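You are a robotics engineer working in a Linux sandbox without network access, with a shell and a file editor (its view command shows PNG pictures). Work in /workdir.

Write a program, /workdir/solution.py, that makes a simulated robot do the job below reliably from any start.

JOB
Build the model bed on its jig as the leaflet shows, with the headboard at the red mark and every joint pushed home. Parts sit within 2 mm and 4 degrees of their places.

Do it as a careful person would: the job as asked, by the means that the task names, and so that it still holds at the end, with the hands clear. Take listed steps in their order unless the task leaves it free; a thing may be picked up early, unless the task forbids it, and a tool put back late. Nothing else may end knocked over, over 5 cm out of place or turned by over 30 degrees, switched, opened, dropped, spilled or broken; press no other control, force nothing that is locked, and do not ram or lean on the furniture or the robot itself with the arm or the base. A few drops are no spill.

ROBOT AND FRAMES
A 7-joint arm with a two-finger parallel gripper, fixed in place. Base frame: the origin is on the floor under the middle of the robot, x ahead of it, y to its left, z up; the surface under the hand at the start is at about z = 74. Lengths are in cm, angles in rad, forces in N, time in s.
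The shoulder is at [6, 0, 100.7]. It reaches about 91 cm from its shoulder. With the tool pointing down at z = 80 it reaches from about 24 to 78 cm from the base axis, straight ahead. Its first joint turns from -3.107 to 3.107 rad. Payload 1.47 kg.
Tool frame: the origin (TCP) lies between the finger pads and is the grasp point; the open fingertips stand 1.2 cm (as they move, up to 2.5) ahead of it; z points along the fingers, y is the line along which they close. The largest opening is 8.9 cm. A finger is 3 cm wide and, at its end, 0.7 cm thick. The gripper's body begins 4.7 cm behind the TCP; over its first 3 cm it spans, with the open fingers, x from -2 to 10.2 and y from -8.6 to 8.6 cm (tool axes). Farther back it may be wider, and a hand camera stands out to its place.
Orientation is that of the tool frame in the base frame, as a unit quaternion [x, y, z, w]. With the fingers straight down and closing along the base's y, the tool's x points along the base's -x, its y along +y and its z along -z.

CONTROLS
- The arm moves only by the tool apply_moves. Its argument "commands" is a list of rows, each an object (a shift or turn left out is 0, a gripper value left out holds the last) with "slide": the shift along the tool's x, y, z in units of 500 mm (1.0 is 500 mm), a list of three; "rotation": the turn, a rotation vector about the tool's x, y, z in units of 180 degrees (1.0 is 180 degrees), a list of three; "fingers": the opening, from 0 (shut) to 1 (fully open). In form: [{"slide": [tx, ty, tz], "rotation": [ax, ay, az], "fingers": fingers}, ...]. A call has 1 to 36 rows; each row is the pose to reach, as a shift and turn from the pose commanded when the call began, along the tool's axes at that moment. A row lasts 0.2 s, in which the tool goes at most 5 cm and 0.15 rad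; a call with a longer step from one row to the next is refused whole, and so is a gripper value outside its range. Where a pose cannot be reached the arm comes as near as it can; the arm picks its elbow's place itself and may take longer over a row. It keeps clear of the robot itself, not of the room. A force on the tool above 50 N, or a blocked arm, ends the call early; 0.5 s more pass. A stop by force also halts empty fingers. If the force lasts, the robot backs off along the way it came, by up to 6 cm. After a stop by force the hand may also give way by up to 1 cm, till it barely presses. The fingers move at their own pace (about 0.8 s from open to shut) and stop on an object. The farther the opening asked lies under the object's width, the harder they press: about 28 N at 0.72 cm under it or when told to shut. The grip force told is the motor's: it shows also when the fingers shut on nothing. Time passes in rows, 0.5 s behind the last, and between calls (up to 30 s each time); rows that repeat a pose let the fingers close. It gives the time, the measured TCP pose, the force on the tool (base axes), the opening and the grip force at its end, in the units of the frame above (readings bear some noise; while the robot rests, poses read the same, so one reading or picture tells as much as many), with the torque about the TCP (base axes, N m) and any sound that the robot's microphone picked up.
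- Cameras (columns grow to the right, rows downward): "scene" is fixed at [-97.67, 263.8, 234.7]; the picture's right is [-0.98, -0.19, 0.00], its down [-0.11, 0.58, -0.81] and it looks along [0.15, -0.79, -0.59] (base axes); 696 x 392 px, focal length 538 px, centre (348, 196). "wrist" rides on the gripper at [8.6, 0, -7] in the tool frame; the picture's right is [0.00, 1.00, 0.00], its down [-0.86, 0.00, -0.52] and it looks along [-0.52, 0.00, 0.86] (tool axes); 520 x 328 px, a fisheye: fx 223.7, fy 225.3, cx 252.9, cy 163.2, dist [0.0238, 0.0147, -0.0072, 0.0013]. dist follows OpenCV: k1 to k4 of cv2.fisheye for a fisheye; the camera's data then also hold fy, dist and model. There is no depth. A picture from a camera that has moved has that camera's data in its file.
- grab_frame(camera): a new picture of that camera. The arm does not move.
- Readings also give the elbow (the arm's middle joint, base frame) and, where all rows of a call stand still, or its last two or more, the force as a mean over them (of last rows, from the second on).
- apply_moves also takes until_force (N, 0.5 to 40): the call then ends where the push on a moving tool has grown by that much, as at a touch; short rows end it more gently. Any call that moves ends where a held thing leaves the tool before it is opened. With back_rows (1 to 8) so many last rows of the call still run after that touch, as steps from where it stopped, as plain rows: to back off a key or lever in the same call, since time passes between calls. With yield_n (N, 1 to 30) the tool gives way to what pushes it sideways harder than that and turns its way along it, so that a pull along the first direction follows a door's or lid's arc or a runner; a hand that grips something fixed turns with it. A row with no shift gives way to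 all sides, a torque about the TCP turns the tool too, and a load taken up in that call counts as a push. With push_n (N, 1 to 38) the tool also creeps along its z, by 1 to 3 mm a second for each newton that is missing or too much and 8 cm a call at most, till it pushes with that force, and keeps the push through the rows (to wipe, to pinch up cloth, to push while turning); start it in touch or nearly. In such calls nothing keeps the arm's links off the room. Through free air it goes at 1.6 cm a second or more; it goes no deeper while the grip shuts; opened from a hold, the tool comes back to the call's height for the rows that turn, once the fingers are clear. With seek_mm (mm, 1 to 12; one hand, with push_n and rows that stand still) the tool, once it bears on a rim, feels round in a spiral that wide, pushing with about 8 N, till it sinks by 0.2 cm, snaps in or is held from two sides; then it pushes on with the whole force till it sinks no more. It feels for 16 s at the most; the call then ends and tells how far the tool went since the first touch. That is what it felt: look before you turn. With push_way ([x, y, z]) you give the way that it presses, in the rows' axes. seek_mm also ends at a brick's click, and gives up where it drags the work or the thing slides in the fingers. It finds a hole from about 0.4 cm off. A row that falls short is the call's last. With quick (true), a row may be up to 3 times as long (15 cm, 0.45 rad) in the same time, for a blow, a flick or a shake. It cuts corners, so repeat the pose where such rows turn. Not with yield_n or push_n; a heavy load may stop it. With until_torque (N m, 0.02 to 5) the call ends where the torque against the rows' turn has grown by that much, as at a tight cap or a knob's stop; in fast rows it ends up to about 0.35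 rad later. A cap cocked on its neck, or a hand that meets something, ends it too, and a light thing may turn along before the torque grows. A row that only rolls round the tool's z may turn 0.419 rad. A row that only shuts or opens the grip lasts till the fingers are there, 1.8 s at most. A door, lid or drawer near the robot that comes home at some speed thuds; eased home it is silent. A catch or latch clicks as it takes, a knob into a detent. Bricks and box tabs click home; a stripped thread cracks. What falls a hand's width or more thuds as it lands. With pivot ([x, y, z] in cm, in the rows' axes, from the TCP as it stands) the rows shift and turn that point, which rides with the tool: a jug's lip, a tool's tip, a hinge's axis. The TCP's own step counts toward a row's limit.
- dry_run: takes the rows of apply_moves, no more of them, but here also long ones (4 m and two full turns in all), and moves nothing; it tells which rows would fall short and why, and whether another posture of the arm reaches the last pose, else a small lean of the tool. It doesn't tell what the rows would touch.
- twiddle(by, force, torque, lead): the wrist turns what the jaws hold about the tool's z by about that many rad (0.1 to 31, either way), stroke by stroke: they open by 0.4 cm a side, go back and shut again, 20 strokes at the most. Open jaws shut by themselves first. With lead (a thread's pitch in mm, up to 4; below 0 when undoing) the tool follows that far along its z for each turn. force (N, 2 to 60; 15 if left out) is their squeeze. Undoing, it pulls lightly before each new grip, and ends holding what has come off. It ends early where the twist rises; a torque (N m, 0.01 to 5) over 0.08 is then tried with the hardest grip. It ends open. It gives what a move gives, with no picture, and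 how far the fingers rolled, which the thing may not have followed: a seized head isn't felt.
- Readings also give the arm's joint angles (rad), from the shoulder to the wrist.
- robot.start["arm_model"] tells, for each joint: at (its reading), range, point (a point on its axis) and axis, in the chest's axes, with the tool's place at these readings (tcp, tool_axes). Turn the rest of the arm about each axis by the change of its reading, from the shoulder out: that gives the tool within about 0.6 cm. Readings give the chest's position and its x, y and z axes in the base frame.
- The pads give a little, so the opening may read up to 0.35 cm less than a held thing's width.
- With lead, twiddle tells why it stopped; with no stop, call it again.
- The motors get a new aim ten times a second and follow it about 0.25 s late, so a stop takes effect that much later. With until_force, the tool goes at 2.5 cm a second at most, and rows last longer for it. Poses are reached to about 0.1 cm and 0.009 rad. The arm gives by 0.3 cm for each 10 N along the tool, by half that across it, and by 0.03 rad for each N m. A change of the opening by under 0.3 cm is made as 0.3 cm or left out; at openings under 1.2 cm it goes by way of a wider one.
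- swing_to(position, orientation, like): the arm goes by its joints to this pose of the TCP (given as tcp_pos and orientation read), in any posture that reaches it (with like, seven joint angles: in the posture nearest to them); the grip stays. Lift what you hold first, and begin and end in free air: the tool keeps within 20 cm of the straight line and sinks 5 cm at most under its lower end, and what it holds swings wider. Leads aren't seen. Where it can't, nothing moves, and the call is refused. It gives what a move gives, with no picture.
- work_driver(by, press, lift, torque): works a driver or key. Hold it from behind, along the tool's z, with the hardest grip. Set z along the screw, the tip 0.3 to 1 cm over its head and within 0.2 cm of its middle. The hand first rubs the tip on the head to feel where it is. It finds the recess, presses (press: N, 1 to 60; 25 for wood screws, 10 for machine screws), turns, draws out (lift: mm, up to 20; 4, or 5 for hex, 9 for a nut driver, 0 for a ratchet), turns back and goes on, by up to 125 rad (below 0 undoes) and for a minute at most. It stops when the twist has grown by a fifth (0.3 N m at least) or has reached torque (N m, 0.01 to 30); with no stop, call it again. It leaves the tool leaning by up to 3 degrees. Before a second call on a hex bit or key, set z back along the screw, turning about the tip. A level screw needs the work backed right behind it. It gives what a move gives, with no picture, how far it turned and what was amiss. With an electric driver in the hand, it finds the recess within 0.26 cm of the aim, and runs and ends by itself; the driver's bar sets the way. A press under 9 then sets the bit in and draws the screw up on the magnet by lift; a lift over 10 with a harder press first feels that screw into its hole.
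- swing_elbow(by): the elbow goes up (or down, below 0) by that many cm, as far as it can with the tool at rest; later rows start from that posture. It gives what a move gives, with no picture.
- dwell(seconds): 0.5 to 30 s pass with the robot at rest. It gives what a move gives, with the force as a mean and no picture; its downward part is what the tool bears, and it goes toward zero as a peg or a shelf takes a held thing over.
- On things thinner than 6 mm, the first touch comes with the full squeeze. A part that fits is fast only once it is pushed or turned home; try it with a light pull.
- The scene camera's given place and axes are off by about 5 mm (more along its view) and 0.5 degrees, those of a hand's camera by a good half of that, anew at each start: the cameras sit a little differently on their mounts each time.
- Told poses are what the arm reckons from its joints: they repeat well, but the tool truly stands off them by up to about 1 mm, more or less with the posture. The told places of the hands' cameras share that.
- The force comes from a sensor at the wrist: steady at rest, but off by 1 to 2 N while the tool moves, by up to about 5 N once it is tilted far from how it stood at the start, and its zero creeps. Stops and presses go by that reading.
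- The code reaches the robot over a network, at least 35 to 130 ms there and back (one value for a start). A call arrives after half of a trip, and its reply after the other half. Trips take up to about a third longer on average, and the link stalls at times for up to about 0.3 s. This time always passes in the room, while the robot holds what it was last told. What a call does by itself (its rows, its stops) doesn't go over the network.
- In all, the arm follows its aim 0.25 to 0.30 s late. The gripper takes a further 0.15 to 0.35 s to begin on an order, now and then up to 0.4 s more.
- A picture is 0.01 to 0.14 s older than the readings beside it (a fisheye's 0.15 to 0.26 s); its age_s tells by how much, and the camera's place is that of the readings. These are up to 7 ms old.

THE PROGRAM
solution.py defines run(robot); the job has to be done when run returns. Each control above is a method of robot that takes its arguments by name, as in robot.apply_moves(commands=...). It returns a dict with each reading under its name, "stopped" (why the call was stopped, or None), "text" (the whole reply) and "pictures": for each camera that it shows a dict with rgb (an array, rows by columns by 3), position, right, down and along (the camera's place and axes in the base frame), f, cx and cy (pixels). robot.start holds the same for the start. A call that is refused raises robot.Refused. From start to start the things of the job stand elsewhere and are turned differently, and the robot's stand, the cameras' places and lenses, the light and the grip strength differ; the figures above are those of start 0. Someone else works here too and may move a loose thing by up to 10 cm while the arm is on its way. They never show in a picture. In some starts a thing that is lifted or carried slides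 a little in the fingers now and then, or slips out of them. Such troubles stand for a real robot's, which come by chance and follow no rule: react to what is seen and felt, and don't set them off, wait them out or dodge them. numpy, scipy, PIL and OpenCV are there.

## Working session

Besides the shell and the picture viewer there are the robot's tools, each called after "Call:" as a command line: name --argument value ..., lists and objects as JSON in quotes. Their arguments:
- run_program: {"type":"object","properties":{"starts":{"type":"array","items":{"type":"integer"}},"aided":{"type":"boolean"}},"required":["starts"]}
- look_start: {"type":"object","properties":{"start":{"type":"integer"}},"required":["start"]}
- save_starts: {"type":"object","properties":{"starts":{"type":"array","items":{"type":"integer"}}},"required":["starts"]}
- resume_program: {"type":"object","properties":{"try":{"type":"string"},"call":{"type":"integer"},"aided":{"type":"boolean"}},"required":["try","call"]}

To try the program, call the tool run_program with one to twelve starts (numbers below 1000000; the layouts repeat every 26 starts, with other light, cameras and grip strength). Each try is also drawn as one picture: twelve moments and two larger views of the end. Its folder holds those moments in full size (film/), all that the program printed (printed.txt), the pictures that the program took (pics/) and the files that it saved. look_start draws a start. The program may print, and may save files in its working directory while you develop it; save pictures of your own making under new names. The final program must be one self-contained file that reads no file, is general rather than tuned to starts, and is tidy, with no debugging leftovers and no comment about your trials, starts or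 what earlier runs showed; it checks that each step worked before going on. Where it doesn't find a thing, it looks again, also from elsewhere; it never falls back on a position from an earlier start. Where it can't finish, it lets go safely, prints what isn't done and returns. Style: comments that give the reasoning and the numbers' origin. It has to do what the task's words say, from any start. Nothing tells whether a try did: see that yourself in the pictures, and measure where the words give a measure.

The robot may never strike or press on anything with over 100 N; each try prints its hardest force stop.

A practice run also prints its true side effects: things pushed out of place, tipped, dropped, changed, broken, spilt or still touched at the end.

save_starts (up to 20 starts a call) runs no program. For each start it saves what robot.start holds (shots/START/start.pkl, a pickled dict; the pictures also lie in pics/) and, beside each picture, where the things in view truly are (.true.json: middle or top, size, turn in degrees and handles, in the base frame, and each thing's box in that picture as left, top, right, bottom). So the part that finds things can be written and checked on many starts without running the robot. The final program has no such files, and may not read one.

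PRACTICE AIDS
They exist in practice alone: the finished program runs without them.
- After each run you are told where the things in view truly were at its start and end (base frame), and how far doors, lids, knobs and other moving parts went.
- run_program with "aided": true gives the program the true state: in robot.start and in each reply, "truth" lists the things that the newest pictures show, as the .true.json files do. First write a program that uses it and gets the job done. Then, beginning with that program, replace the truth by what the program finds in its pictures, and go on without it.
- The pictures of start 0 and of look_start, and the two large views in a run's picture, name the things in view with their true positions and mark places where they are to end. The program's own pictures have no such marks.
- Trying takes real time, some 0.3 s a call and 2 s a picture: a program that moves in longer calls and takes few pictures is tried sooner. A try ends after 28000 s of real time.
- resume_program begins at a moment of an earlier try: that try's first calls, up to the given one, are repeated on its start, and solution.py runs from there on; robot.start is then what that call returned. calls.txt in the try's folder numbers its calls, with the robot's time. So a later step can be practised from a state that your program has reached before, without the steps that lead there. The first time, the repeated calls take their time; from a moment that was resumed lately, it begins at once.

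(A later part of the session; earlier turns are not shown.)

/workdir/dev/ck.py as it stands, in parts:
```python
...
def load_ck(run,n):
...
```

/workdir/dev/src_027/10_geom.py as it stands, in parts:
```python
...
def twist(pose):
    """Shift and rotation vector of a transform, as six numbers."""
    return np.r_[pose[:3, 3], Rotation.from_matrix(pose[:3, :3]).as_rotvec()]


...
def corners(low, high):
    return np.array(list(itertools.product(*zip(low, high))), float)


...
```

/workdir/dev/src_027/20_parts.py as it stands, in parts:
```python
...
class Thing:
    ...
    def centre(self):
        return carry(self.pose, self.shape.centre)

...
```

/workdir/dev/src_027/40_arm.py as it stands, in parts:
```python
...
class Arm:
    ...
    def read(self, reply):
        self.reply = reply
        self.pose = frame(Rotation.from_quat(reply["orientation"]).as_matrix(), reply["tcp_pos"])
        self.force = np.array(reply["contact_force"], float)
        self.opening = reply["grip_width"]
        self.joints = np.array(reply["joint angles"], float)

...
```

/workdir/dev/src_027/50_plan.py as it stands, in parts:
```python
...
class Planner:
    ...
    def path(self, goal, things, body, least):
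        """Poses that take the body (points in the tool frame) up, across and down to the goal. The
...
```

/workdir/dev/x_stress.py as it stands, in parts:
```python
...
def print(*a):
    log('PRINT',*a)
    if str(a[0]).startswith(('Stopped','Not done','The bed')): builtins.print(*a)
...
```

```bash
cd /workdir; sed -n 1,300p dev/src/60_build.py
```

```text
# ----------------------------------------------------------------------------------------------
# Building
# ----------------------------------------------------------------------------------------------

# Camera places 28 cm over the bench, with the hand's yaw and lean: three overlapping rows over
# all that the arm can reach, then two views with the hand turned, which show up the mount's error.
SURVEY = [(40, -30, -0.4, 0.25), (40, -8, 0, 0.2), (40, 14, 0, 0.2), (38, 36, 0.2, 0.25), (36, 58, 0.5, 0.25),
          (54, 60, 0.4, 0.5), (53, 42, 0.2, 0.4), (54, 24, 0, 0.35), (54, 2, 0, 0.35), (54, -22, -0.2, 0.4),
          (62, -42, -0.4, 0.55), (71, -24, -0.2, 0.5), (71, -4, 0, 0.5), (70, 16, 0, 0.5), (67, 38, 0.2, 0.55),
          (54, 26, 1.7, 0), (54, 2, -1.4, 0)]
BENCH_HEIGHT = 74.0
HOME = 0.14         # a seated part reads up to 0.07 cm high, one caught in a lead-in 0.17 cm and more
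TOLERANCE = 0.2     # the job's 2 mm ...
MOST_TURN = 0.07    # ... and 4 degrees
ROUNDS = 36         # of fetching, putting aside or searching, for one step
PATIENCE = 2600     # seconds; four times what a build takes when nothing goes wrong
SEARCHES = 2        # of the whole bench, before a part counts as lost


def slid(change):
    """Whether a change of a part's pose in the fingers is more than a picture can be off."""
    return np.linalg.norm(change[:3]) > 0.3 or np.linalg.norm(change[3:]) > 0.035


class Builder:
    def __init__(self, robot):
        self.robot, self.arm = robot, Arm(robot)
        self.camera = Camera(robot.start["pictures"]["wrist"], self.arm.pose)
        self.jig = self.surveyed = self.room = self.planner = None
        self.loose, self.built = [], {}     # the parts on the bench, and those seated by step
        self.held = self.hold = None        # the part in the fingers, and the tool's pose in its frame
        self.width = 0                      # of the part between the fingers
        self.lost_at = None                 # a place where something is amiss and has to be looked into
        self.searches = 0                   # how often the part needed next has been sought in vain

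    @property
    def assembly(self):
        return [self.jig, *self.built.values()]

    @property
    def scene(self):
        return self.assembly + self.loose

    def others(self, thing):
        return [other for other in self.scene if other is not thing]

    def around(self, thing, reach=15):
        return [thing] + [other for other in self.others(thing) if other.distance(thing.centre) < reach]

    def missing(self):
        known = collections.Counter(thing.kind for thing in self.scene)
        return list((collections.Counter(step.kind for step in STEPS) - known).elements())

    # ---- Looking ----

    def look(self):
        # A picture is up to 0.26 s old; the rest at the end of each move covers that.
        picture = self.robot.grab_frame(camera="wrist")["pictures"]["wrist"]
        return View(self.camera, picture["rgb"], self.arm.pose, self.arm.opening)

    def camera_at(self, x, y, z, yaw, lean):
        tool = tool_pose((0, 0, 0), yaw, lean)
        return shift(*((x, y, z) - carry(tool, self.camera.mount[:3, 3]))) @ tool

    def survey(self):
        """Find the jig, the parts and whatever else is in the way. If something is missed, the
        round is made again from a few centimetres aside."""
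        arm, views = self.arm, []
        arm.move(shift(z=max(0, BENCH_HEIGHT + 28 - arm.pose[2, 3])) @ arm.aim, opening=FULL_OPENING)
        arm.swing(tool_pose((44, np.clip(arm.pose[1, 3], -15, 15), BENCH_HEIGHT + 30), 0, 0.2))
        for aside in (0, -7, 7):
            for x, y, yaw, lean in SURVEY:
                arm.move(self.camera_at(x - abs(aside) / 2, y + aside, BENCH_HEIGHT + 28, yaw, lean), step=4.8, rest=1)
                views.append(self.look())
            dump("survey", views)  #D
            self.jig = find_jig(views, BENCH_HEIGHT)
            if self.jig is None:
                continue
            fit(views, [Body([self.jig], (1, 1, 0.5, 0.001, 0.001, 0.1))], [self.jig],
                (12, 10, 8, 6, 5, 4, 3, 3, 2), calibrate=True)
            bench = self.jig.pose[2, 3]
            self.loose = search(views, Plan(views, *BENCH_AREA, bench + 0.9), bench,
                                [step.kind for step in STEPS], [self.jig])
            log("survey", len(self.loose))  #D
            if len(self.loose) == len(STEPS):
                break
        if self.jig is None or not self.loose or not borne_out(views, self.jig, self.scene):
            raise Trouble("the jig and the kit were not found")
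        fit(views, [Body([thing], (1, 1, 0.5, 0.003, 0.003, 0.1)) for thing in self.scene], self.scene,
            (6, 5, 4, 3, 3, 2, 2, 2, 2), calibrate=True)
        for thing in self.loose:
            self.tell_side(nearest_views(views, thing, 6), thing)
        self.surveyed = self.jig.pose
        self.room = Room(Plan(views, *BENCH_AREA, self.jig.pose[2, 3]), self.jig, self.loose)
        self.planner = Planner(arm, self.room, self.jig)
        log("survey", twist(self.jig.pose), self.camera.mount[:3, 3])  #D

    def tell_side(self, views, thing):
        """Turn a part over or end for end if its pockets show that way. Says whether it did."""
        rest = self.around(thing)[1:]
        before, gains = merit(views, thing, rest + [thing]), []
        for turned in flips(thing):
            # Turning over is the less likely, and a part on its end shows little: both take clear evidence.
            unlikely = turned.pose[2, 2] < thing.pose[2, 2] - 1 or abs(thing.lengthwise[2]) > 0.7
            gains.append((merit(views, turned, rest + [turned]) - before - (12 if unlikely else 1), turned.pose))
        gain, pose = max(gains, key=lambda option: option[0], default=(0, None))
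        if gains and gain > -6: log(f"  side {thing.kind} {gain:.1f}")  #D
        if gain > 0:
            thing.pose = pose
        return gain > 0

    def look_from(self, spot, height):
        """A view from so high over the spot, or from as near to that as the arm can go: it cannot
        fold up closer than 34 cm to its shoulder, and leans the hand out for far spots."""
        kinematics = self.arm.kinematics
        bearing, radius = kinematics.bearing(spot), max(34, np.linalg.norm(spot - kinematics.shoulder[:2]))
        x, y = kinematics.shoulder[:2] + radius * np.array([np.cos(bearing), np.sin(bearing)])
        tool = self.camera_at(x, y, self.room.bench + height, bearing / 2, 0.3 if radius < 56 else 0.5)
        self.travel(self.planner.vantage(tool, self.scene), FULL_OPENING)
        view = self.look()
        snap(view, self.scene)  #D
        return view

    def look_round(self, place):
        # The camera sees farther back than ahead, so the ring lies a little beyond the place.
        return [self.look_from(place[:2] + aside, 24) for aside in ((-1, -9), (9, -6), (9, 6), (-1, 9), (-6, 0))]

    def find_again(self):
        """Look round the place where a part went missing, then farther and farther from it,
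        till all parts are accounted for."""
        place = self.lost_at
        views = self.look_round(place)
        aside = 6 * np.array([-1, (-1) ** self.searches]) * (self.searches > 0)     # from elsewhere each time
        spots = sorted((spot[:2] + aside for spot in SURVEY), key=lambda spot: np.linalg.norm(spot - place[:2]))
        for more in ([], spots[:6], spots[6:]):
            views += [self.look_from(spot, 28) for spot in sorted(more, key=self.arm.kinematics.bearing)]
            self.take_stock(views)
            log(" find again", place, self.missing())  #D
            if not self.missing():
                break
        self.lost_at = None

    def take_stock(self, views):
        """Bring what is believed of all parts into line with the views."""
        self.find_work(views, self.jig.centre)
        moved = [thing for thing in self.loose if not self.still_there(views, thing)]
        self.loose = [thing for thing in self.loose if thing not in moved]
        self.find_missing(views)
        # A fallen part may hide others, so they get their verdict only now.
        for thing in moved:
            if (thing.kind in self.missing() and self.still_there(views, thing)
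                    and not any(overlap(thing, other) for other in self.scene)):
                log("  KEPT", thing.kind)  #D
                self.loose.append(thing)
        for step in reversed(list(self.built)):
            if self.seems_disturbed(views, step):
                self.inspect(step)

    def still_there(self, views, thing):
        """Whether a loose part lies about where it did, as far as the views can tell."""
        near, around, before = nearest_views(views, thing, 4), self.around(thing), thing.pose
        if evidence(near, thing, around)[1].sum() < 150 or borne_out(near, thing, around):
            return True
        refine(near, thing, around, LYING)
        if plain_to_see(near, thing, around):
            return True
        thing.pose = before
        log("  DOUBT", thing.kind, thing.centre, evs(near, thing, around), thing.distance(near[0].pose[:3, 3]))  #D
        return thing.distance(near[0].pose[:3, 3]) > 28 and not gone(near, thing, around)

    def find_missing(self, views):
        """First among the parts that lie flat, on the bench or the jig or in a pocket; then in space."""
        for floor in self.room.bench + np.array([0, SHAPES["jig"].size[2], POCKET_FLOOR]):
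            if not self.missing():
                return
            plan = Plan(views, *BENCH_AREA, floor + 0.7, self.scene[1:])
            for flat in search(views, plan, floor, self.missing(), self.scene, any_way=True):
                # With one end on a neighbour, a part can still pass for flat.
                near, rest, leaning = nearest_views(views, flat, 6), self.scene, Thing(flat.kind, flat.pose)
                refine(near, leaning, rest + [leaning], ANY_WAY)
                leans = merit(near, leaning, rest + [leaning]) > 1.15 * merit(near, flat, rest + [flat])
                thing = leaning if leans else flat
                log("  FOUND flat", thing.kind, f"{floor:.1f}", leans, thing.centre, thing.pose[2, :3], evs(near, thing, rest + [thing]), plain_to_see(near, thing, rest + [thing]))  #D
                if plain_to_see(near, thing, rest + [thing]):
                    self.loose.append(thing)
        if self.missing():
            count = len(self.loose)  #D
            self.loose += search_space(views, self.missing(), self.scene, self.room, plan.bare)
            for thing in self.loose[count:]: log("  FOUND in space", thing.kind, thing.centre, thing.pose[2, :3])  #D

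    def seems_disturbed(self, views, step):
        """A part that has been built on is held in place; and from afar, 2 mm cannot be told."""
        thing = self.built[step]
        near = [view for view in nearest_views(views, thing, 5) if thing.distance(view.pose[:3, 3]) < 28]
        if self.built_on(step) or len(near) < 3 or evidence(near, thing, self.scene)[1].sum() < 100:
            return False
        self.find_work(near, thing.centre)
        return not self.measure(near, thing)[1]

    def inspect(self, step):
        """Look at a seated part from all round. If it is not right, it counts as loose again."""
        thing = self.built[step]
        views = self.look_round(thing.centre)
        self.find_work(views, thing.centre)
        seen, right = self.measure(views, thing)
        if not right:
            log("  UNSEATED", step.name)  #D
            print(f"{step.name}: it does not sit right")
            del self.built[step]
            self.loose += [seen] * bool(seen)
            self.find_missing(views)

    def built_on(self, step):
        thing = self.built[step]
        later = [self.built[other] for other in STEPS[STEPS.index(step) + 1:] if other in self.built]
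        return any(thing.distance(carry(other.pose, other.shape.points)).min() < 0.1 for other in later)

    def measure(self, views, thing):
        """A seated part as it is seen (None if it is not), and whether that is within the tolerance."""
        seen = Thing(thing.kind, thing.pose)
        scene = self.others(thing) + [seen]
        refine(views, seen, scene, (0.2, 0.2, 0.15, 0.02, 0.02, 0.02))
        off, turned = seen.centre - thing.centre, np.linalg.norm(twist(inverse(thing.pose) @ seen.pose)[3:])
        log(f"  measure {thing.kind} {len(views)}", off, f"{turned:.3f}", evs(views, seen, scene))  #D
        if not borne_out(views, seen, scene):
            return None, False
        # It cannot be lower than its seat, and one end can be high without the middle showing it.
        # Once down in its joints, no part but a side rail has room to be off sideways.
        lift = (seen.corners() - thing.corners())[:, 2].max()
        aside = np.hypot(*off[:2]) if thing.kind == "side rail" else 0
        within = aside < TOLERANCE and lift < TOLERANCE and turned < MOST_TURN
        return seen, within or merit(views, seen, scene) < merit(views, thing, self.scene)

    def find_work(self, views, near):
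        """The tool stands up to a millimetre off its reading, by an amount that depends on the
        posture; so the work is fitted afresh, as it appears from here."""
        self.jig.pose = self.surveyed
        for step, thing in self.built.items():
            thing.pose = self.surveyed @ step.seat
        body = Body(self.assembly, (0.15, 0.15, 0.1, 0.002, 0.002, 0.004), shift(*near))
        fit(views, [body], self.scene + [self.held] * bool(self.held), (6, 4, 3, 2, 2, 2))
        self.work = body.moved  #D

    def sight(self, doubt=12):
        """Find the held part and the work in one picture. Says whether the part was made out.
        One picture tells the part's distance only to about 0.4 cm, and a wrong pose can gain up to
        10 edge points by chance; so the part is taken to have slid only if that gains over doubt."""
        view, held, tool = self.look(), self.held, self.arm.pose
        pads = tool @ shift(z=tip_reach(self.arm.opening) - 1)
        expected = held.pose = tool @ inverse(self.hold)
        fit([view], [Body([held], (0.06, 0.08, 0.03, 0.01, 0.005, 0.005), pads)], [held], (8, 6, 4, 3, 2, 2))
        steady, guesses = borne_out([view], held, [held]), []
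        for tilt, sink in [(0, 0)] if steady else itertools.product(np.arange(-6, 7) * 0.12, (0, 0.6, 1.2)):
            guess = Thing(held.kind, shift(z=-sink) @ pads @ turn(y=tilt) @ inverse(pads) @ expected)
            refine([view], guess, [guess], (0.5, 0.08, 0.4, 0.01, 0.08, 0.005), pads)
            guesses.append((merit([view], guess, [guess]), guess.pose))
        score, pose = max(guesses, key=lambda guess: guess[0])
        change = twist(inverse(pads) @ pose @ inverse(held.pose) @ pads)
        log("  free", change[[0, 2, 4]], f"gain {score - merit([view], held, [held]):.1f}", steady)  #D
        if not steady or (slid(change) and score > merit([view], held, [held]) + doubt):
            log("  SLID")  #D
            held.pose = pose
        self.find_work([view], held.centre)
        snap(view, self.assembly + [held])  #D
        log("  hand", twist(inverse(pads) @ held.pose @ inverse(expected) @ pads), "work", self.work[:3], evs([view], held, [held]))  #D
        if not borne_out([view], held, [held]):
            return False
        self.hold = inverse(held.pose) @ tool
        return True

    # ---- Moving ----

    def move(self, *goals, **options):
        """A move with a check that the part is still in the fingers; returns why it stopped."""
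        why = self.arm.move(*goals, **options)
        if self.held and abs(self.arm.opening - self.width) > 0.4:
            log("  DROP", self.held.kind, why, self.arm.opening, self.arm.pose[:3, 3], self.arm.reply["clock"])  #D
            self.lost_at, self.held = carry(self.arm.pose @ inverse(self.hold), self.held.shape.centre), None
            # What fell may lie anywhere below, so the hand goes straight up before anything else.
            self.arm.move(self.planner.within_reach(shift(z=LOOK_HEIGHT) @ self.arm.aim), step=2, opening=self.width + 0.7)
            raise Trouble("a part slipped out of the fingers")
        return why

    def route(self, goal, opening=None):
        body = mitten(round(max(self.arm.opening, opening or 0), 1))
        if self.held:
            shape = self.held.shape
            body = np.vstack([body, carry(inverse(self.hold), lattice(shape.low, shape.high, 1))])
        # Loose parts may have been moved, so the empty hand stays above the tallest of them throughout.
        least = max([self.room.bench] + [thing.corners()[:, 2].max() for thing in self.loose if not self.held])
        return self.planner.path(goal, self.scene, body, least)

    def travel(self, goal, opening=None):
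        arm, way = self.arm, self.route(goal, opening)
        # A swing goes high, so with a part in the fingers it is made only if it has to be.
        if arm.twisting(way) > (2 if self.held else 0.9):
            self.swing_towards(goal)
            way = self.route(goal, opening)
        why = self.move(*way, step=4.8, rest=1, opening=opening)
        if why:
```

```bash
cd /workdir; sed -n 300,600p dev/src/60_build.py; cat dev/src/70_run.py dev/dbg.py dev/x_stress.py
```

```text
        if why:
            log("  TRAVEL", why, arm.pose[:3, 3], arm.joints)  #D
            self.move(self.planner.within_reach(shift(z=LOOK_HEIGHT) @ arm.aim), step=2)
            raise Trouble(f"stopped on the way: {why}")
        arm.settle()

    def swing_towards(self, goal):
        """Get into the plain posture by the joints, 50 cm from the shoulder and 32 cm over the
        bench: there a swing's 20 cm of leeway and 5 cm of sinking meet nothing."""
        arm, kinematics = self.arm, self.arm.kinematics

        def aloft(pose):
            bearing = kinematics.bearing(pose[:3, 3])
            spot = kinematics.shoulder[:2] + 50 * np.array([np.cos(bearing), np.sin(bearing)])
            return frame(pose[:3, :3], (*spot, self.room.bench + 32))

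        log("  SWING", arm.pose[:3, 3], goal[:3, 3], arm.joints)  #D
        self.move(*self.route(aloft(arm.aim)), step=4.8)
        for pose in (goal, arm.aim):
            try:
                return arm.swing(aloft(pose))
            except Trouble as trouble:
                print(f"No swing: {trouble}")

    def align(self, pose):
        """Bring the held part to the pose. The arm lands within about half a millimetre of its
        aim, which is all the play that the joints have, so it corrects by its readings."""
        arm, shape = self.arm, self.held.shape
        foot = corners(shape.low, shape.high)[::2]
        for _ in range(3):
            now = arm.pose @ inverse(self.hold)
            miss = np.abs(carry(inverse(pose) @ now, foot) - foot).max(0)
            if miss[:2].max() < 0.06 and miss[2] < 0.2:
                break
            self.move(pose @ inverse(now) @ arm.aim, step=1, rest=1)
        log("  align", _, twist(inverse(pose) @ arm.pose @ inverse(self.hold)))  #D

    def above(self, pose):
        """How far the held part is above the pose."""
        centre = self.held.shape.centre
        return carry(self.arm.pose @ inverse(self.hold), centre)[2] - carry(pose, centre)[2]

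    def lower(self, pose, force):
        """Straight down till the part bears with the force; returns how far above the pose that is.
        At 1.25 cm a second the stop's lag adds about 4 N."""
        why = self.move(shift(z=-self.above(pose) - 1) @ self.arm.aim, step=0.25, rest=1, until_force=force)
        log("  lower", why and why[:18], twist(inverse(pose) @ self.arm.pose @ inverse(self.hold)), self.arm.force)  #D
        return self.above(pose)

    # ---- Handling ----

    def look_closely(self, thing):
        """From just above a loose part: see that it and its neighbours lie as believed."""
        views, around = [self.look()], self.around(thing)
        for other in around:
            if other in self.loose and (other is thing or evidence(views, other, around)[1].sum() > 100):
                before = other.pose
                refine(views, other, around, (0.3, 0.3, 0.05, 0.004, 0.004, 0.03))
                if other is thing or not borne_out(views, other, around):  #D
                    log("  see", other.kind, other is thing, evs(views, other, around))  #D
                if not borne_out(views, other, around):
                    other.pose = before
                    # One picture may show a part badly; it stays an obstacle till more are taken.
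                    if (other is thing and not thing.sure) or gone(views, other, around):
                        snap(views[0], around)  #D
                        other.sure, self.lost_at = True, other.centre
                        raise Trouble("a part is not where it was")
        snap(views[0], around)  #D
        if self.tell_side(views, thing):
            raise Trouble("a part lies the other way round")

    def pick(self, thing, grip):
        arm, planned = self.arm, thing.pose
        way, over = way_out(thing, grip.part @ grip.hold)
        try:
            self.travel(shift(*(way * max(over, LOOK_HEIGHT))) @ grip.part @ grip.hold, grip.opening)
        except Trouble:
            thing.failed_holds.append(grip.hold)
            raise
        self.look_closely(thing)
        part = thing.pose @ inverse(planned) @ grip.part
        tool = part @ grip.hold
        if not self.planner.clear(self.room.heights(self.others(thing)), tool, grip.opening, 0.05):
            raise Trouble("the fingers have no room")
        why = arm.move(shift(*(way * over)) @ tool, step=3) or arm.move(tool, step=0.4, rest=1, until_force=5)
        # Round a low part the fingertips go within 2 mm of the bench, and may just touch it.
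        if why and way @ (arm.pose - tool)[:3, 3] < 0.3:
            why = arm.move(shift(*(way * 0.1)) @ arm.aim, rest=1)
            log("  touched")  #D
        if not why:
            arm.follow([arm.aim], opening=0)
        log(" pick", thing.kind, f"cost {grip.cost:.1f} tilt {np.arccos(-tool[2, 2].clip(-1, 1)):.2f} roll {tool[2, 1]:.2f} moved", twist(inverse(planned) @ thing.pose)[[0, 1, 5]], why and why[:60], "w", arm.opening, arm.reply["finger_force"], arm.pose[:3, 3] - tool[:3, 3])  #D
        self.loose.remove(thing)
        self.held, self.hold, self.width = thing, inverse(part) @ arm.pose, grip.width
        thing.pose = part
        # Someone may have moved it even while the hand came down. But the hand's shadow can hide
        # it too; so if it has been found at the same place again, the right width is proof enough.
        if why or abs(arm.opening - grip.width) > 0.3 or not (self.sight() or thing.sure):
            thing.pose, thing.sure, self.lost_at = part, True, carry(part, thing.shape.centre)
            thing.failed_holds.append(grip.hold)
            self.loose.append(thing)
            self.let_go(grip.opening)
            raise Trouble("the grip missed")

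    def let_go(self, opening):
        arm = self.arm
        way, over = way_out(Thing(self.held.kind, arm.pose @ inverse(self.hold)), arm.pose)
        self.held = None
        arm.follow([arm.aim], opening=opening)
        arm.move(self.planner.within_reach(shift(*(way * max(over, LOOK_HEIGHT))) @ arm.aim), step=2, rest=1)

    def drag(self, thing, tool, way):
        """Slide a part over the bench under a fingertip. Pressing 0.15 cm past the touch gives
        about 3 N, and the part lags some 0.3 cm behind the hand."""
        arm = self.arm
        self.travel(self.planner.within_reach(shift(z=LOOK_HEIGHT) @ tool), 0)
        arm.move(shift(z=2) @ tool, shift(z=0.8) @ tool, step=2)
        touched = arm.move(shift(z=-0.7) @ tool, step=0.25, rest=1, until_force=4)
        log(" drag", thing.kind, way, touched and touched[:20], arm.pose[:3, 3] - tool[:3, 3])  #D
        if touched:
            pressed = shift(z=-0.15) @ arm.aim
            arm.move(pressed, rest=1)
            arm.move(shift(*(way + 0.3 * unit(way))) @ pressed, step=0.5, rest=1, until_force=15)
            thing.pose = shift(*(arm.pose - pressed)[:2, 3]) @ thing.pose
        self.lost_at = thing.centre
        arm.move(self.planner.within_reach(shift(z=LOOK_HEIGHT) @ arm.aim), step=2)
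        self.find_again()

    def set_down(self, place):
        held, planned = self.held, self.hold
        self.travel(shift(z=2.5) @ place @ self.hold)
        if not self.sight():
            self.lost_at = place[:3, 3]
        elif slid(twist(inverse(planned) @ self.hold)):
            raise Trouble("the part has slid in the fingers")
        touched = self.move(shift(z=0.5) @ place @ self.hold, step=0.5, rest=1, until_force=6)
        if touched or abs(self.lower(place, 3)) > 0.5:
            self.lost_at = place[:3, 3]
        held.pose, held.sure = place, True
        self.loose.append(held)
        self.let_go(self.width + 1)

    def put_aside(self):
        """Put the held part down on a free place: upright if the grip allows it, and with the
        fingers clear of the bench if it can be."""
        shape, heights, planner = self.held.shape, self.room.heights(self.scene), self.planner
        for gap, turns in itertools.product((0, 2), range(3)):
            places = [place @ symmetry for place in planner.lay_bys(shape, heights, turns)[:32]
                      for symmetry in shape.symmetries]
            for place in sorted(places, key=lambda place: np.round(planner.strain(place @ self.hold, 2))):
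                tool = shift(z=gap) @ place @ self.hold
                if (planner.strain(tool, 2) < np.inf and planner.clear(heights, tool, self.width + 1)
                        and planner.reachable(heights, tool)):
                    return self.set_down(place)
        raise Trouble("there is no place to put the part down")

    def fetch(self, step):
        """Take a part for the step, in a grip that can seat it; by way of lay-bys if need be."""
        for _ in range(6):
            things = [thing for thing in self.loose if thing.kind == step.kind]
            if not things:
                self.lost_at, self.searches = self.jig.centre, self.searches + 1
                raise Trouble(f"no {step.kind} was found")
            self.searches = 0
            # One that has fallen onto something is in the way, so it comes first.
            things = [thing for thing in things if thing.centre[2] - np.ptp(thing.corners()[:, 2]) / 2 > self.room.bench + 0.5
                      or np.abs(thing.pose[2, :3]).max() < 0.999] or things
            heights = {thing: self.room.heights(self.others(thing)) for thing in things}
            for most_stops in range(4):
                ways = [(self.planner.first_grip(thing, heights[thing], step, most_stops), thing) for thing in things]
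                grip, thing = min(ways, key=lambda way: way[0].cost if way[0] else np.inf)
                if grip and grip.cost < STOP_COST * (most_stops + 1):
                    break
            if grip is None:
                drags = ((thing, self.planner.drag(thing, heights[thing])) for thing in things)
                thing, drag = next((option for option in drags if option[1]), (None, None))
                if drag:
                    self.drag(thing, *drag)
                    continue
                clearings = (self.planner.clearing(thing, self.loose, self.scene) for thing in things)
                thing, grip = next(filter(None, clearings), (None, None))
                if grip is None:
                    break
            self.pick(thing, grip)
            if grip.goal is None:
                return
            self.set_down(grip.goal)
            if self.lost_at is not None:
                self.find_again()
        self.lost_at = things[0].centre
        raise Trouble(f"the {step.kind} cannot be gripped")

    def seat(self, step):
        """Slide the held part into its joints and push it home. They have hardly any play, so a
        part that bears on a rim feels its way in; if that fails, it is lifted and sighted anew.
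        Says whether the part was felt to stop at just the depth of its seat."""
        arm, held, gripped = self.arm, self.held, self.hold
        self.travel(shift(z=step.entry + 2) @ self.jig.pose @ step.seat @ self.hold)
        height = step.entry + 0.3
        for attempt in range(4):
            # Once the part has failed to go in, a slide is no longer unlikely.
            if not (self.sight(doubt=3) if attempt else self.sight()):
                held.failed_holds.append(self.hold)
                raise Trouble("the part in the fingers cannot be made out")
            seat = self.jig.pose @ step.seat
            if not (self.planner.clear(self.room.heights(self.scene), shift(z=0.4) @ seat @ self.hold, arm.opening, 0)
                    and self.planner.strain(seat @ self.hold, height) < np.inf):
                held.failed_holds.append(self.hold)
                raise Trouble("the part has slid too far in the fingers")
            self.align(shift(z=height) @ seat)
            checkpoint(self, "hover")  #D
            left = self.lower(seat, 7)
            # Cross rails and posts meet two rims, one below the other.
            for _ in range(2):
                before = left
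                for ease in (arm.wiggle, arm.feel_round):
                    if left > max(HOME, before - 0.3):
                        ease()
                        log("  EASE", ease.__name__, twist(inverse(seat) @ arm.pose @ inverse(self.hold)), arm.force, arm.reply["clock"], arm.reply["stopped"])  #D
                        left = self.lower(seat, 7)
                if left > before - 0.15:
                    break
            # A part may have slid a little unseen; so one that stops only that much short for the
            # second time is let go of, and the check decides.
            if left < (0.35 if attempt else HOME):
                self.let_go(self.width + 0.7)
                held.pose = seat
                self.built[step] = held
                return abs(left) < HOME and not slid(twist(inverse(gripped) @ self.hold))
            height = min(left + 0.6, step.entry + 0.3)
            self.move(shift(z=height - self.above(seat) + 0.3) @ arm.aim, step=0.5, rest=1)
            arm.settle()
        self.lost_at = seat[:3, 3]
        raise Trouble("the part does not go in")

    def check(self, step, felt_home):
        """With the hand lifted, the part has to show where it belongs. In doubt, look from all round."""
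        views, thing = [self.look()], self.built[step]
        self.find_work(views, thing.centre)
        snap(views[0], self.assembly)  #D
        if not (self.measure(views, thing)[1] and felt_home):
            self.inspect(step)
            if step not in self.built:
                self.lost_at = thing.centre
                raise Trouble("the part has to be put in again")

    def build(self):
        """Always the first step of the leaflet that is not done, till none is left and all looks right."""
        rounds = collections.Counter()
        while True:
            step = next((step for step in STEPS if step not in self.built), None)
            name = step.name if step else "last look"
            rounds[name] += 1
            if rounds[name] > ROUNDS or self.searches > SEARCHES or self.arm.reply["clock"] > PATIENCE:
                raise Trouble(f"{name} was given up")
            log(name, self.arm.reply["clock"]); checkpoint(self, "step")  #D
            try:
                if self.held:
                    self.put_aside()
                elif self.lost_at is not None:
                    self.find_again()
                elif step:
                    self.fetch(step)
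                    self.check(step, self.seat(step))
                else:
                    self.take_stock(self.look_round(self.jig.centre))
                    if len(self.built) == len(STEPS):
                        return
            except Trouble as trouble:
                log(" TROUBLE", trouble)  #D
                print(f"{name}: {trouble}")

    def withdraw(self):
        """Leave nothing in the fingers, and the hand high above the bench."""
        arm = self.arm
        if self.held:
            try:
                self.put_aside()
            except Trouble:
                arm.move(shift(z=self.room.bench - arm.aim[2, 3]) @ arm.aim, step=0.4, until_force=3)
                self.let_go(self.width + 1)
        if self.planner:
            arm.move(self.planner.within_reach(shift(z=max(0, self.room.bench + 28 - arm.aim[2, 3])) @ arm.aim))


def run(robot):
    robot = Counted(robot)  #D
    builder = Builder(robot)
    for stage in ((builder.survey, builder.build), (builder.withdraw,)):
        try:
            for action in stage:
                action()
        except Trouble as trouble:
            print(f"Stopped: {trouble}")
    undone = [step.name for step in STEPS if step not in builder.built]
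    print("Not done: " + ", ".join(undone) if undone else "The bed is built.")
import pickle
np.set_printoptions(precision=3,suppress=True,linewidth=200)
LOG=open('log.txt','w'); NS=[0]; NC=[0]
import builtins
def log(*a): builtins.print(*a,file=LOG,flush=True)
def dump(name,views): pickle.dump([(v.image.astype(np.uint8),v.tool) for v in views],open(name+'.pkl','wb'))
def snap(v,things):
    NS[0]+=1
    pickle.dump((v.image.astype(np.uint8),v.tool,v.camera.mount,v.opening,[(t.kind,t.pose) for t in things]),open(f'v{NS[0]:03d}.pkl','wb'))
    log(f'   [v{NS[0]} call {NC[0]}]')
def checkpoint(b,tag):
    T=lambda t:None if t is None else (t.kind,t.pose)
    pickle.dump(dict(jig=T(b.jig),loose=[T(t) for t in b.loose],built={k.name:T(t) for k,t in b.built.items()},held=T(b.held),hold=b.hold,width=b.width,lost_at=b.lost_at,aim=b.arm.aim,reply={k:v for k,v in b.arm.reply.items() if k not in('pictures','truth')},
      cam=b.camera.__dict__,surveyed=b.surveyed,kin=b.arm.kinematics.__dict__),open(f'c{NC[0]:04d}.pkl','wb'))
    if not hasattr(b,'roomsaved'):
        b.roomsaved=1; np.savez_compressed('room.npz',**b.room.__dict__)
    log(f'   <checkpoint {tag} call {NC[0]}>')
class Counted:
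    def __init__(s,r): s.r=r; s.start=r.start; s.Refused=r.Refused
    def __getattr__(s,n):
        def f(**k):
            NC[0]+=1
            return getattr(s.r,n)(**k)
        return f
def evs(views,t,scene):
    f,e=evidence(views,t,scene); return f'ev {f[0]:.0f}/{e[0]:.0f} {f[1]:.0f}/{e[1]:.0f}'
import time as _time
T0=_time.time(); _look=Builder.look
def look(s):
    if _time.time()-T0>60*55: raise Watchdog()
    return _look(s)
Builder.look=look
class Watchdog(Exception): pass
_run=run
def run(robot):
    try: _run(robot)
    except Watchdog: builtins.print('Stopped: dev watchdog')

# dev only: lets go of the part early in some carries, to exercise the recovery
import zlib
_travel=Builder.travel; FORCED=collections.Counter(); PLAN={}
def travel(s,goal,opening=None):
    if 'rng' not in PLAN: PLAN['rng']=np.random.default_rng(SEED+zlib.crc32(s.robot.start['pictures']['wrist']['rgb'].tobytes()))
    rng=PLAN['rng']; n=len(s.built)
    if s.held and n>=FIRST and FORCED[n]<2 and rng.random()<CHANCE.get(s.held.kind,CHANCE[None])*0.3**FORCED[n]:
        FORCED[n]+=1; PLAN['drop']=(int(rng.integers(2,8)),(s.width+1.5)/FULL_OPENING)
    _travel(s,goal,opening)
Builder.travel=travel
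def _getattr(s,n):
    def f(**k):
        NC[0]+=1
        if n=='apply_moves' and 'drop' in PLAN:
            row,w=PLAN.pop('drop'); rows=[dict(r) for r in k['commands'][:row+3]]; rows+=rows[-1:]*(row+3-len(rows))
            rows=[dict(r,fingers=w) if i>=row else r for i,r in enumerate(rows)]
            r=s.r.apply_moves(commands=rows); r['stopped']='forced drop'; log('  FORCED row',row,'of',len(k['commands'])); return r
        r=getattr(s.r,n)(**k)
        if n=='grab_frame' and r.get('truth'): pickle.dump(r['truth'],open(f't{NS[0]+1:03d}.pkl','wb'))
        return r
    return f
Counted.__getattr__=_getattr
import builtins
def print(*a):
    log('PRINT',*a)
    if str(a[0]).startswith(('Stopped','Not done','The bed')): builtins.print(*a)
SEED=1; FIRST=0; CHANCE={None:0.4,'leg':0.25,'slat':0.2,'post':0.2}
```

```bash
cd /workdir; cat dev/t_lay.py; cat dev/t_fetch.py; cat dev/t_sim.py; cat dev/ck.py; cat dev/ev.sh; ls runs | tail -30; df -h . | tail -1
```

```text
exec(open('/workdir/dev/ck.py').read())
def top(b,title='',sc=5):
    im=np.full((int(130*sc),int(76*sc),3),200,np.uint8)
    P=lambda p:np.int32(np.c_[(p[:,0]-20)*sc,(75-p[:,1])*sc])
    cl=(b.room.clutter>b.room.bench+.1)
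    ys,xs=np.nonzero(cl[::2,::2]); pts=P(np.c_[xs*.2+20,ys*.2-60]); pts=pts[(pts[:,1]>=0)&(pts[:,1]<im.shape[0])&(pts[:,0]<im.shape[1])]; im[pts[:,1],pts[:,0]]=150
    for t in sorted(b.scene,key=lambda t:t.corners()[:,2].max()):
        col={'pale':(170,230,250),'cherry':(60,110,200),'dark':(30,40,70)}[t.shape.wood]
        if t.kind=='jig': col=(220,240,240)
        h=cv2.convexHull(P(t.corners())); cv2.fillConvexPoly(im,h,col); cv2.polylines(im,[h],True,(0,0,0))
    m=carry(b.jig.pose,[(13.7,-5,0),(13.7,5,0)]); cv2.polylines(im,[P(m)],False,(0,0,255),3)
    for t in b.loose: cv2.putText(im,''.join(w[0] for w in t.kind.split())+(t.kind[1] if ' ' not in t.kind else ''),tuple(P(t.centre[None])[0].tolist()),0,.4,(255,0,0),1)
    cv2.putText(im,title,(5,20),0,.6,(0,0,0),2)
    return im
if __name__=='__main__':
    I=[]
    for r in sys.argv[1:]:
        n=int(sorted(glob.glob(f'/workdir/runs/{r}/c0*.pkl'))[0][-8:-4]); I.append(top(load_ck(r,n),r))
    sheet(I,4)
# exercise Builder.fetch with ideal handling: t_fetch.py COUNT SEED MODE
exec(open('/workdir/dev/ck.py').read())
def ideal(b):
    b.ops=[]; b.searches=0; tl=lambda p:np.arccos(-p[2,2].clip(-1,1))
    def pick(t,g): b.loose.remove(t); b.held=t; b.hold=g.hold; b.ops.append(f'{t.kind[:4]} {tl(g.part@g.hold):.2f}'+('' if g.goal is None else f'>{tl(g.goal@g.hold):.2f}@{g.goal[0,3]:.0f},{g.goal[1,3]:.0f}'))
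    def set_down(p): b.held.pose=p; b.loose.append(b.held); b.held=None
    def drag(t,tool,way): t.pose=shift(*way)@t.pose; b.ops.append(f'drag {np.linalg.norm(way):.0f}')
    b.pick,b.set_down,b.drag=pick,set_down,drag; b.lost_at=None
def attempt(b,step):
    ideal(b); t0=time.time()
    for _ in range(2):
        try: b.fetch(step); return f'ok {b.ops} {time.time()-t0:.0f}s'
        except Trouble as e:
            b.lost_at=None
            if not b.ops: break
    return f'FAIL {b.ops} {time.time()-t0:.0f}s'
def at_step(run,i):
    for f in sorted(glob.glob(f'/workdir/runs/{run}/c0*.pkl')):
        c=pickle.load(open(f,'rb'))
        if len(c['built'])==i and c['held'] is None and c['lost_at'] is None: return load_ck(run,int(f[-8:-4]))
def rest_on(b,t,att,xy,yaw):
    """level pose on whatever is below; None if it would tip"""
    H=b.room.heights(b.others(t)); e=t.shape.extent(att)
    pose=shift(*xy,b.room.bench+e[2]/2)@turn(z=yaw)@att
    P=carry(shift(*xy,0)@turn(z=yaw),lattice(-e/2*(1,1,0),e/2*(1,1,0),.2)); h=b.room.read(H,P)
    top=P[h>h.max()-.05][:,:2].astype(np.float32)
    if len(top)<3 or cv2.pointPolygonTest(cv2.convexHull(top),tuple(map(float,xy)),True)<.15: return None
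    return shift(z=h.max()-b.room.bench)@pose
if __name__=='__main__':
  if len(sys.argv)==1:
    b=load_ck('025_start8',[int(f[-8:-4]) for f in sorted(glob.glob('/workdir/runs/025_start8/c0*.pkl'))][-2]); print(attempt(b,STEPS[3]))
    b=at_step('025_start0',7); t=[t for t in b.loose if t.kind=='head rail'][0]
    t.pose=shift(63.9,29.5,b.room.bench+7.2)@turn(x=np.pi/2)@shift(z=-1.3); print(attempt(b,STEPS[7]))
  else:
    rng=np.random.default_rng(int(sys.argv[2])); runs=[os.path.basename(r) for r in sorted(glob.glob('/workdir/runs/02[01]_*'))]; it=0; mode=sys.argv[3]
    while it<int(sys.argv[1]):
        r=runs[rng.integers(len(runs))]; i=int(rng.integers(20)); b=at_step(r,i); step=STEPS[i]
        if b is None: continue
        c=[t for t in b.loose if t.kind==step.kind]
        if not c: continue
        t=min(c,key=lambda t:b.jig.distance(t.centre)); b.loose=[o for o in b.loose if o is t or o.kind!=t.kind or rng.random()<.5]
        for o in b.loose:
            if o is not t and o.kind==t.kind: o.kind+='2'; SHAPES[o.kind]=o.shape
        p0=t.centre; R=[a for a in rests(t.kind,True) if t.shape.extent(a)[2]<6]; seat=(b.jig.pose@step.seat)[:2,3]
        for _ in range(100):
            att=R[rng.integers(len(R))]; xy=p0[:2]+rng.random()*(seat-p0[:2])+rng.normal(0,3,2)
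            yaw=np.arctan2(*t.lengthwise[1::-1])+rng.normal(0,.4) if t.kind not in('leg','post') else rng.random()*7
            pose=rest_on(b,t,att,xy,yaw)
            if pose is not None and (mode=='any' or carry(pose,t.shape.centre)[2]-t.shape.extent(att)[2]/2>b.room.bench+1.5): break
        else: continue
        it+=1; t.pose=pose; c=t.centre
        print(r,step.name,'jig',carry(inverse(b.jig.pose),c).round(0),'r',round(np.hypot(c[0]-6,c[1])),pose[2,:3].round(0),attempt(b,step),flush=True)
# whole builds with only the kinematics emulated
exec(open('/workdir/dev/t4.py').read().split("if __name__")[0])
OUT=[]
def log(*a):
    if any(w in str(a[0]) for w in('SWING','TRAVEL','TROUBLE','drag')): OUT.append(' '.join(map(str,a))[:110])
class SimArm(Arm):
    def follow(s,poses,opening=None,**o):
        for p in poses:
            j=s.kinematics.solve(p,s.joints)
            if j is None: s.aim=s.pose; return 'out of reach'
            s.joints=j; s.pose=s.aim=p; s.worst=max(s.worst,abs(j[2])); s.low=min(s.low,j[5])
        if opening is not None: s.opening=opening or s.w
    def swing(s,goal): s.joints=s.kinematics.solve(goal); s.pose=s.aim=goal
class Sim(Builder):
    def sight(s,doubt=0): return True
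    def look_closely(s,t): pass
    def check(s,*a): pass
    def take_stock(s,*a): pass
    def look(s): pass
    def lower(s,pose,f): s.move(pose@s.hold); return 0
    def pick(s,t,g):
        s.arm.w=g.width; Builder.pick(s,t,g)
        tool=g.part@g.hold
        if g.goal is not None or g.cost>2.5: OUT.append(f'{t.kind} {g.cost:.1f} {desc(g)} j6 {s.arm.joints[5]:.1f}'+('' if g.goal is None else f'@{g.goal[0,3]:.0f},{g.goal[1,3]:.0f}'))
    def drag(s,t,tool,way):
        log('drag',t.kind,way); s.arm.w=0; s.travel(s.planner.within_reach(shift(z=7)@tool),0); s.arm.move(tool,shift(*way)@tool,shift(*way)@shift(z=7)@tool); t.pose=shift(*way)@t.pose
        s.travel(s.planner.vantage(s.camera_at(54,t.centre[1]*.7,98,0,.3),s.scene),8.88)
for n in map(int,sys.argv[1:]):
    F,P=setup(n); r=R(); r.start=pickle.load(open(f'/workdir/shots/{n}/start.pkl','rb')); OUT.clear(); t=time.time()
    b=Sim(r); a=b.arm=SimArm(r); a.worst=0; a.low=9; a.reply=dict(a.reply); a.swing(b.camera_at(54,2,102,-1.4,0))
    b.jig=F[0]; b.loose=F[1:]; b.room=P.room; b.planner=Planner(a,P.room,F[0]); b.build()
    print(n,len(b.built),f'{time.time()-t:.0f}s j3 {a.worst:.1f} j6 {a.low:.1f}',' | '.join(OUT),flush=True)
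exec(open('/workdir/dev/common.py').read())
class FakeArm(Arm):
    def __init__(s,c):
        s.kinematics=Kinematics.__new__(Kinematics); s.kinematics.__dict__.update(c['kin']); s.read(c['reply']); s.aim=c['aim']
def load_ck(run,n):
    d=glob.glob('/workdir/runs/'+run)[0]
    c=pickle.load(open(f'{d}/c{n:04d}.pkl','rb'))
    b=Builder.__new__(Builder); T=lambda t:None if t is None else Thing(*t)
    b.jig=T(c['jig']); b.loose=[T(t) for t in c['loose']]; b.built={STEPS[i]:T(t) for i,t in enumerate(c['built'].values())} if any(',' in k for k in c['built']) else {next(q for q in STEPS if q.name==k):T(t) for k,t in c['built'].items()}; b.held=T(c['held']); b.hold=c['hold']
    b.width=c.get('width'); b.lost_at=c.get('lost_at')
    b.arm=FakeArm(c); b.camera=Camera.__new__(Camera); b.camera.__dict__.update(c['cam']); b.surveyed=c['surveyed']
    b.room=Room.__new__(Room); b.room.__dict__.update(dict(np.load(d+'/room.npz'))); b.planner=Planner(b.arm,b.room,b.jig)
    return b
def changes(run,lim=0.5):
    d=glob.glob('/workdir/runs/'+run)[0]; prev=None
    for f in sorted(glob.glob(d+'/c0*.pkl')):
        c=pickle.load(open(f,'rb')); L=[Thing(*t) for t in c['loose']]
        if prev is not None:
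            for t in L:
                same=[p for p in prev if p.kind==t.kind]
                if not same: print(f[-8:],'new',t.kind,t.centre); continue
                p=min(same,key=lambda p:np.linalg.norm(p.centre-t.centre))
                if np.linalg.norm(p.centre-t.centre)>lim:
                    gone=[q.centre for q in same if min(np.linalg.norm(q.centre-u.centre) for u in L if u.kind==t.kind)>lim]
                    print(f[-8:],t.kind,gone,'->',t.centre,twist(t.pose)[3:])
        prev=L
#!/bin/bash
# short list of events of a run: ev.sh 026 [lines]
for d in /workdir/runs/$1*; do echo "== $d"; grep -E "DROP|TROUBLE|UNSEAT|FOUND|KEPT|TRAVEL|drag|SLID" $d/log.txt | grep -v -E "slipped out|False$" | sed -E 's/forced drop/F/; s/ ev .*//; s/ +/ /g; s/([0-9]\.[0-9])[0-9]+/\1/g' | cut -c1-110 | uniq -c | sed -E 's/^ +1 //' | head -${2:-30}; done
022_start19
022_start3
023_start0
023_start10
023_start2
023_start4
023_start6
023_start8
024_start0
024_start10
024_start2
024_start4
024_start6
024_start8
025_start0
025_start2
025_start6
025_start8
026_start1
026_start15
026_start18
026_start5
026_start7
026_start9
027_start1
027_start10
027_start11
027_start13
027_start17
027_start3
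/dev/vda        252G  6.5G   75G   8% /
```

View /workdir/start0/pics/000_scene.png

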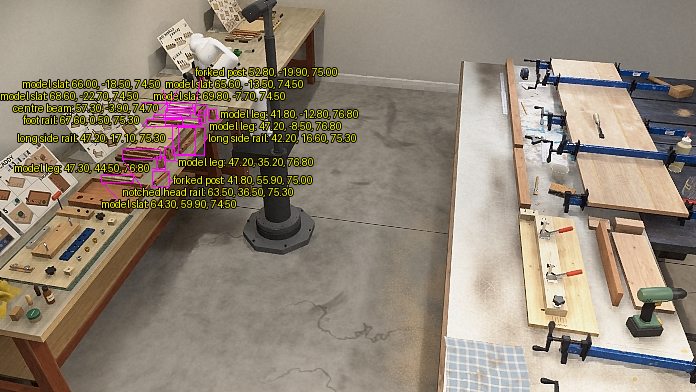

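```bash
cd /workdir; cat dev/common.py | head -40; python3 - <<'E'
exec(open('/workdir/dev/ck.py').read())
seen=set()
for d in sorted(glob.glob('/workdir/runs/02*'))[::-1]:
    s=d.split('start')[1]
    if s in seen: continue
    fs=sorted(glob.glob(d+'/c0*.pkl'))
    if not fs: continue
    seen.add(s)
    b=load_ck(os.path.basename(d),int(fs[0][-8:-4]))
    P=np.vstack([t.corners() for t in b.loose])
    cl=b.room.clutter>b.room.bench+.1
    front=[]
    for y in (-25,0,25,50):
        row=cl[int((y+60)/.1)]
        front.append(round(20+.1*np.argmin(row),1))
    print(s,'jig',b.jig.centre.round(1),round(np.degrees(twist(b.jig.pose)[5])),'parts',P.min(0)[:2].round(1),P.max(0)[:2].round(1),'front',front)
E
```

```text
import glob,pickle,json,time,sys,os
for f in sorted(glob.glob('/workdir/dev/src/*.py')): exec(compile(open(f).read(),f,'exec'))
log=print; snap=checkpoint=dump=lambda *a:None
def evs(views,t,scene):
    f,e=evidence(views,t,scene); return f'ev {f[0]:.0f}/{e[0]:.0f} {f[1]:.0f}/{e[1]:.0f}'
np.set_printoptions(precision=3,suppress=True,linewidth=170)
def toolof(r): return frame(Rotation.from_quat(r['orientation']).as_matrix(),r['tcp_pos'])
def load_survey(s,run='*'):
    D=pickle.load(open(sorted(glob.glob(f'/workdir/runs/{run}_start{s}/survey.pkl'))[-1],'rb'))
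    if isinstance(D[0][0],dict):
        cam=Camera(D[0][0],toolof(D[0][1]))
        return cam,[View(cam,p['rgb'],toolof(r),r['grip_width']) for p,r in D]
    d=sorted(glob.glob(f'/workdir/runs/{run}_start{s}/survey.pkl'))[-1][:-11]
    c=pickle.load(open(sorted(glob.glob(d+'/c0*.pkl'))[0],'rb'))
    cam=Camera.__new__(Camera); cam.__dict__.update(c['cam'])
    return cam,[View(cam,im,tool,8.88) for im,tool in D]
def draw(v,things,scene=None,sc=2,mask=False,col=(255,0,0)):
    im=v.image[...,::-1].clip(0,255).astype(np.uint8).copy()
    if mask: im[~v.free]=im[~v.free]//2+np.array([0,90,0],np.uint8)
    im=cv2.resize(im,None,fx=sc,fy=sc,interpolation=cv2.INTER_CUBIC)
    for t in things:
        P,_=sightings(v,t,scene or things)
        for u in (v.pixels(P)+.5)*sc-.5: cv2.circle(im,tuple(np.round(u*16).astype(int)),10,col,-1,cv2.LINE_AA,4)
    return im
def sheet(T,n,f='/workdir/dev/a.png'):
    T=list(T)
    while len(T)%n: T.append(T[0]*0)
    cv2.imwrite(f,np.vstack([np.hstack(T[i:i+n]) for i in range(0,len(T),n)]))
NM={'model leg':'leg','long side rail':'side rail','foot rail':'foot rail','notched head rail':'head rail','centre beam':'beam','model slat':'slat','forked post':'post','cherry plank':'cherry plank','dark plank':'dark plank'}
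def truth(s):
    T={}
    for c in ('scene','wrist'):
        for q in json.load(open(f'/workdir/shots/{s}/pics/000_{c}.true.json'))['things']: T[tuple(q['centre'])]=q
    return list(T.values())
def errs(s,F):
    E=[]
    for q in truth(s):
        c=[f for f in F if f.kind==NM.get(q['name'])]
        if not c: continue
        f=min(c,key=lambda f:np.linalg.norm(f.centre-q['centre']))
3 jig [63.8 17.5 74.8] 90 parts [ 38.4 -27.2] [85.8 63.2] front [np.float64(20.0), np.float64(20.0), np.float64(20.0), np.float64(20.0)]
17 jig [58.8 17.7 74.8] 90 parts [ 35.  -35.9] [79. 62.] front [np.float64(20.0), np.float64(20.0), np.float64(20.0), np.float64(20.0)]
13 jig [58.8 12.6 74.8] 90 parts [ 34.7 -29.5] [78.2 57.9] front [np.float64(20.0), np.float64(20.0), np.float64(20.0), np.float64(20.0)]
11 jig [53.8 12.5 74.8] 90 parts [ 29.6 -40.7] [68.  57.7] front [np.float64(20.0), np.float64(20.0), np.float64(20.0), np.float64(20.0)]
10 jig [53.8 17.5 74.7] 90 parts [ 28.7 -34.1] [72.4 62.2] front [np.float64(20.0), np.float64(20.0), np.float64(20.0), np.float64(20.0)]
1 jig [58.8 17.6 74.8] 90 parts [ 34.4 -28.4] [81.2 62. ] front [np.float64(20.0), np.float64(20.0), np.float64(20.0), np.float64(20.0)]
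9 jig [58.8  2.5 74.9] 90 parts [ 34.7 -44. ] [81.2 45.9] front [np.float64(20.0), np.float64(20.0), np.float64(20.0), np.float64(20.0)]
7 jig [63.7 12.5 74.7] 90 parts [ 39.8 -32.6] [86.7 57.6] front [np.float64(20.0), np.float64(20.0), np.float64(20.0), np.float64(20.0)]
5 jig [68.8  7.5 74.9] 90 parts [ 43.9 -41.2] [84.5 53.3] front [np.float64(20.0), np.float64(20.0), np.float64(20.0), np.float64(20.0)]
18 jig [58.8 17.4 74.8] 90 parts [ 33.7 -24.3] [76.2 61.5] front [np.float64(20.0), np.float64(20.0), np.float64(20.0), np.float64(20.0)]
15 jig [53.8  7.5 74.8] 90 parts [ 30.7 -37.5] [69.6 53. ] front [np.float64(20.0), np.float64(20.0), np.float64(20.0), np.float64(20.0)]
8 jig [63.8  2.5 74.8] 90 parts [ 39.9 -45.5] [83.2 48.2] front [np.float64(20.0), np.float64(20.0), np.float64(20.0), np.float64(20.0)]
6 jig [53.8 22.6 74.8] 90 parts [ 29.5 -25.6] [81.4 67.9] front [np.float64(20.0), np.float64(20.0), np.float64(20.0), np.float64(20.0)]
2 jig [63.9 12.5 75. ] 90 parts [ 38.5 -31.8] [82.1 57.1] front [np.float64(20.0), np.float64(20.0), np.float64(20.0), np.float64(20.0)]
0 jig [63.8 17.5 74.7] 90 parts [ 39.9 -25.5] [78.8 61.7] front [np.float64(20.0), np.float64(20.0), np.float64(20.0), np.float64(20.0)]
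19 jig [53.8 12.6 75. ] 90 parts [ 30.5 -30.1] [84.1 58.3] front [np.float64(20.0), np.float64(20.0), np.float64(20.0), np.float64(20.0)]
16 jig [63.8 12.5 74.9] 90 parts [ 41.1 -32.9] [84.1 58. ] front [np.float64(20.0), np.float64(20.0), np.float64(20.0), np.float64(20.0)]
14 jig [58.8 12.4 74.9] 90 parts [ 33.7 -31.7] [73.5 57.9] front [np.float64(20.0), np.float64(20.0), np.float64(20.0), np.float64(20.0)]
12 jig [63.8 12.4 74.8] 90 parts [ 39.5 -37.5] [81.7 56.8] front [np.float64(20.0), np.float64(20.0), np.float64(20.0), np.float64(20.0)]
```

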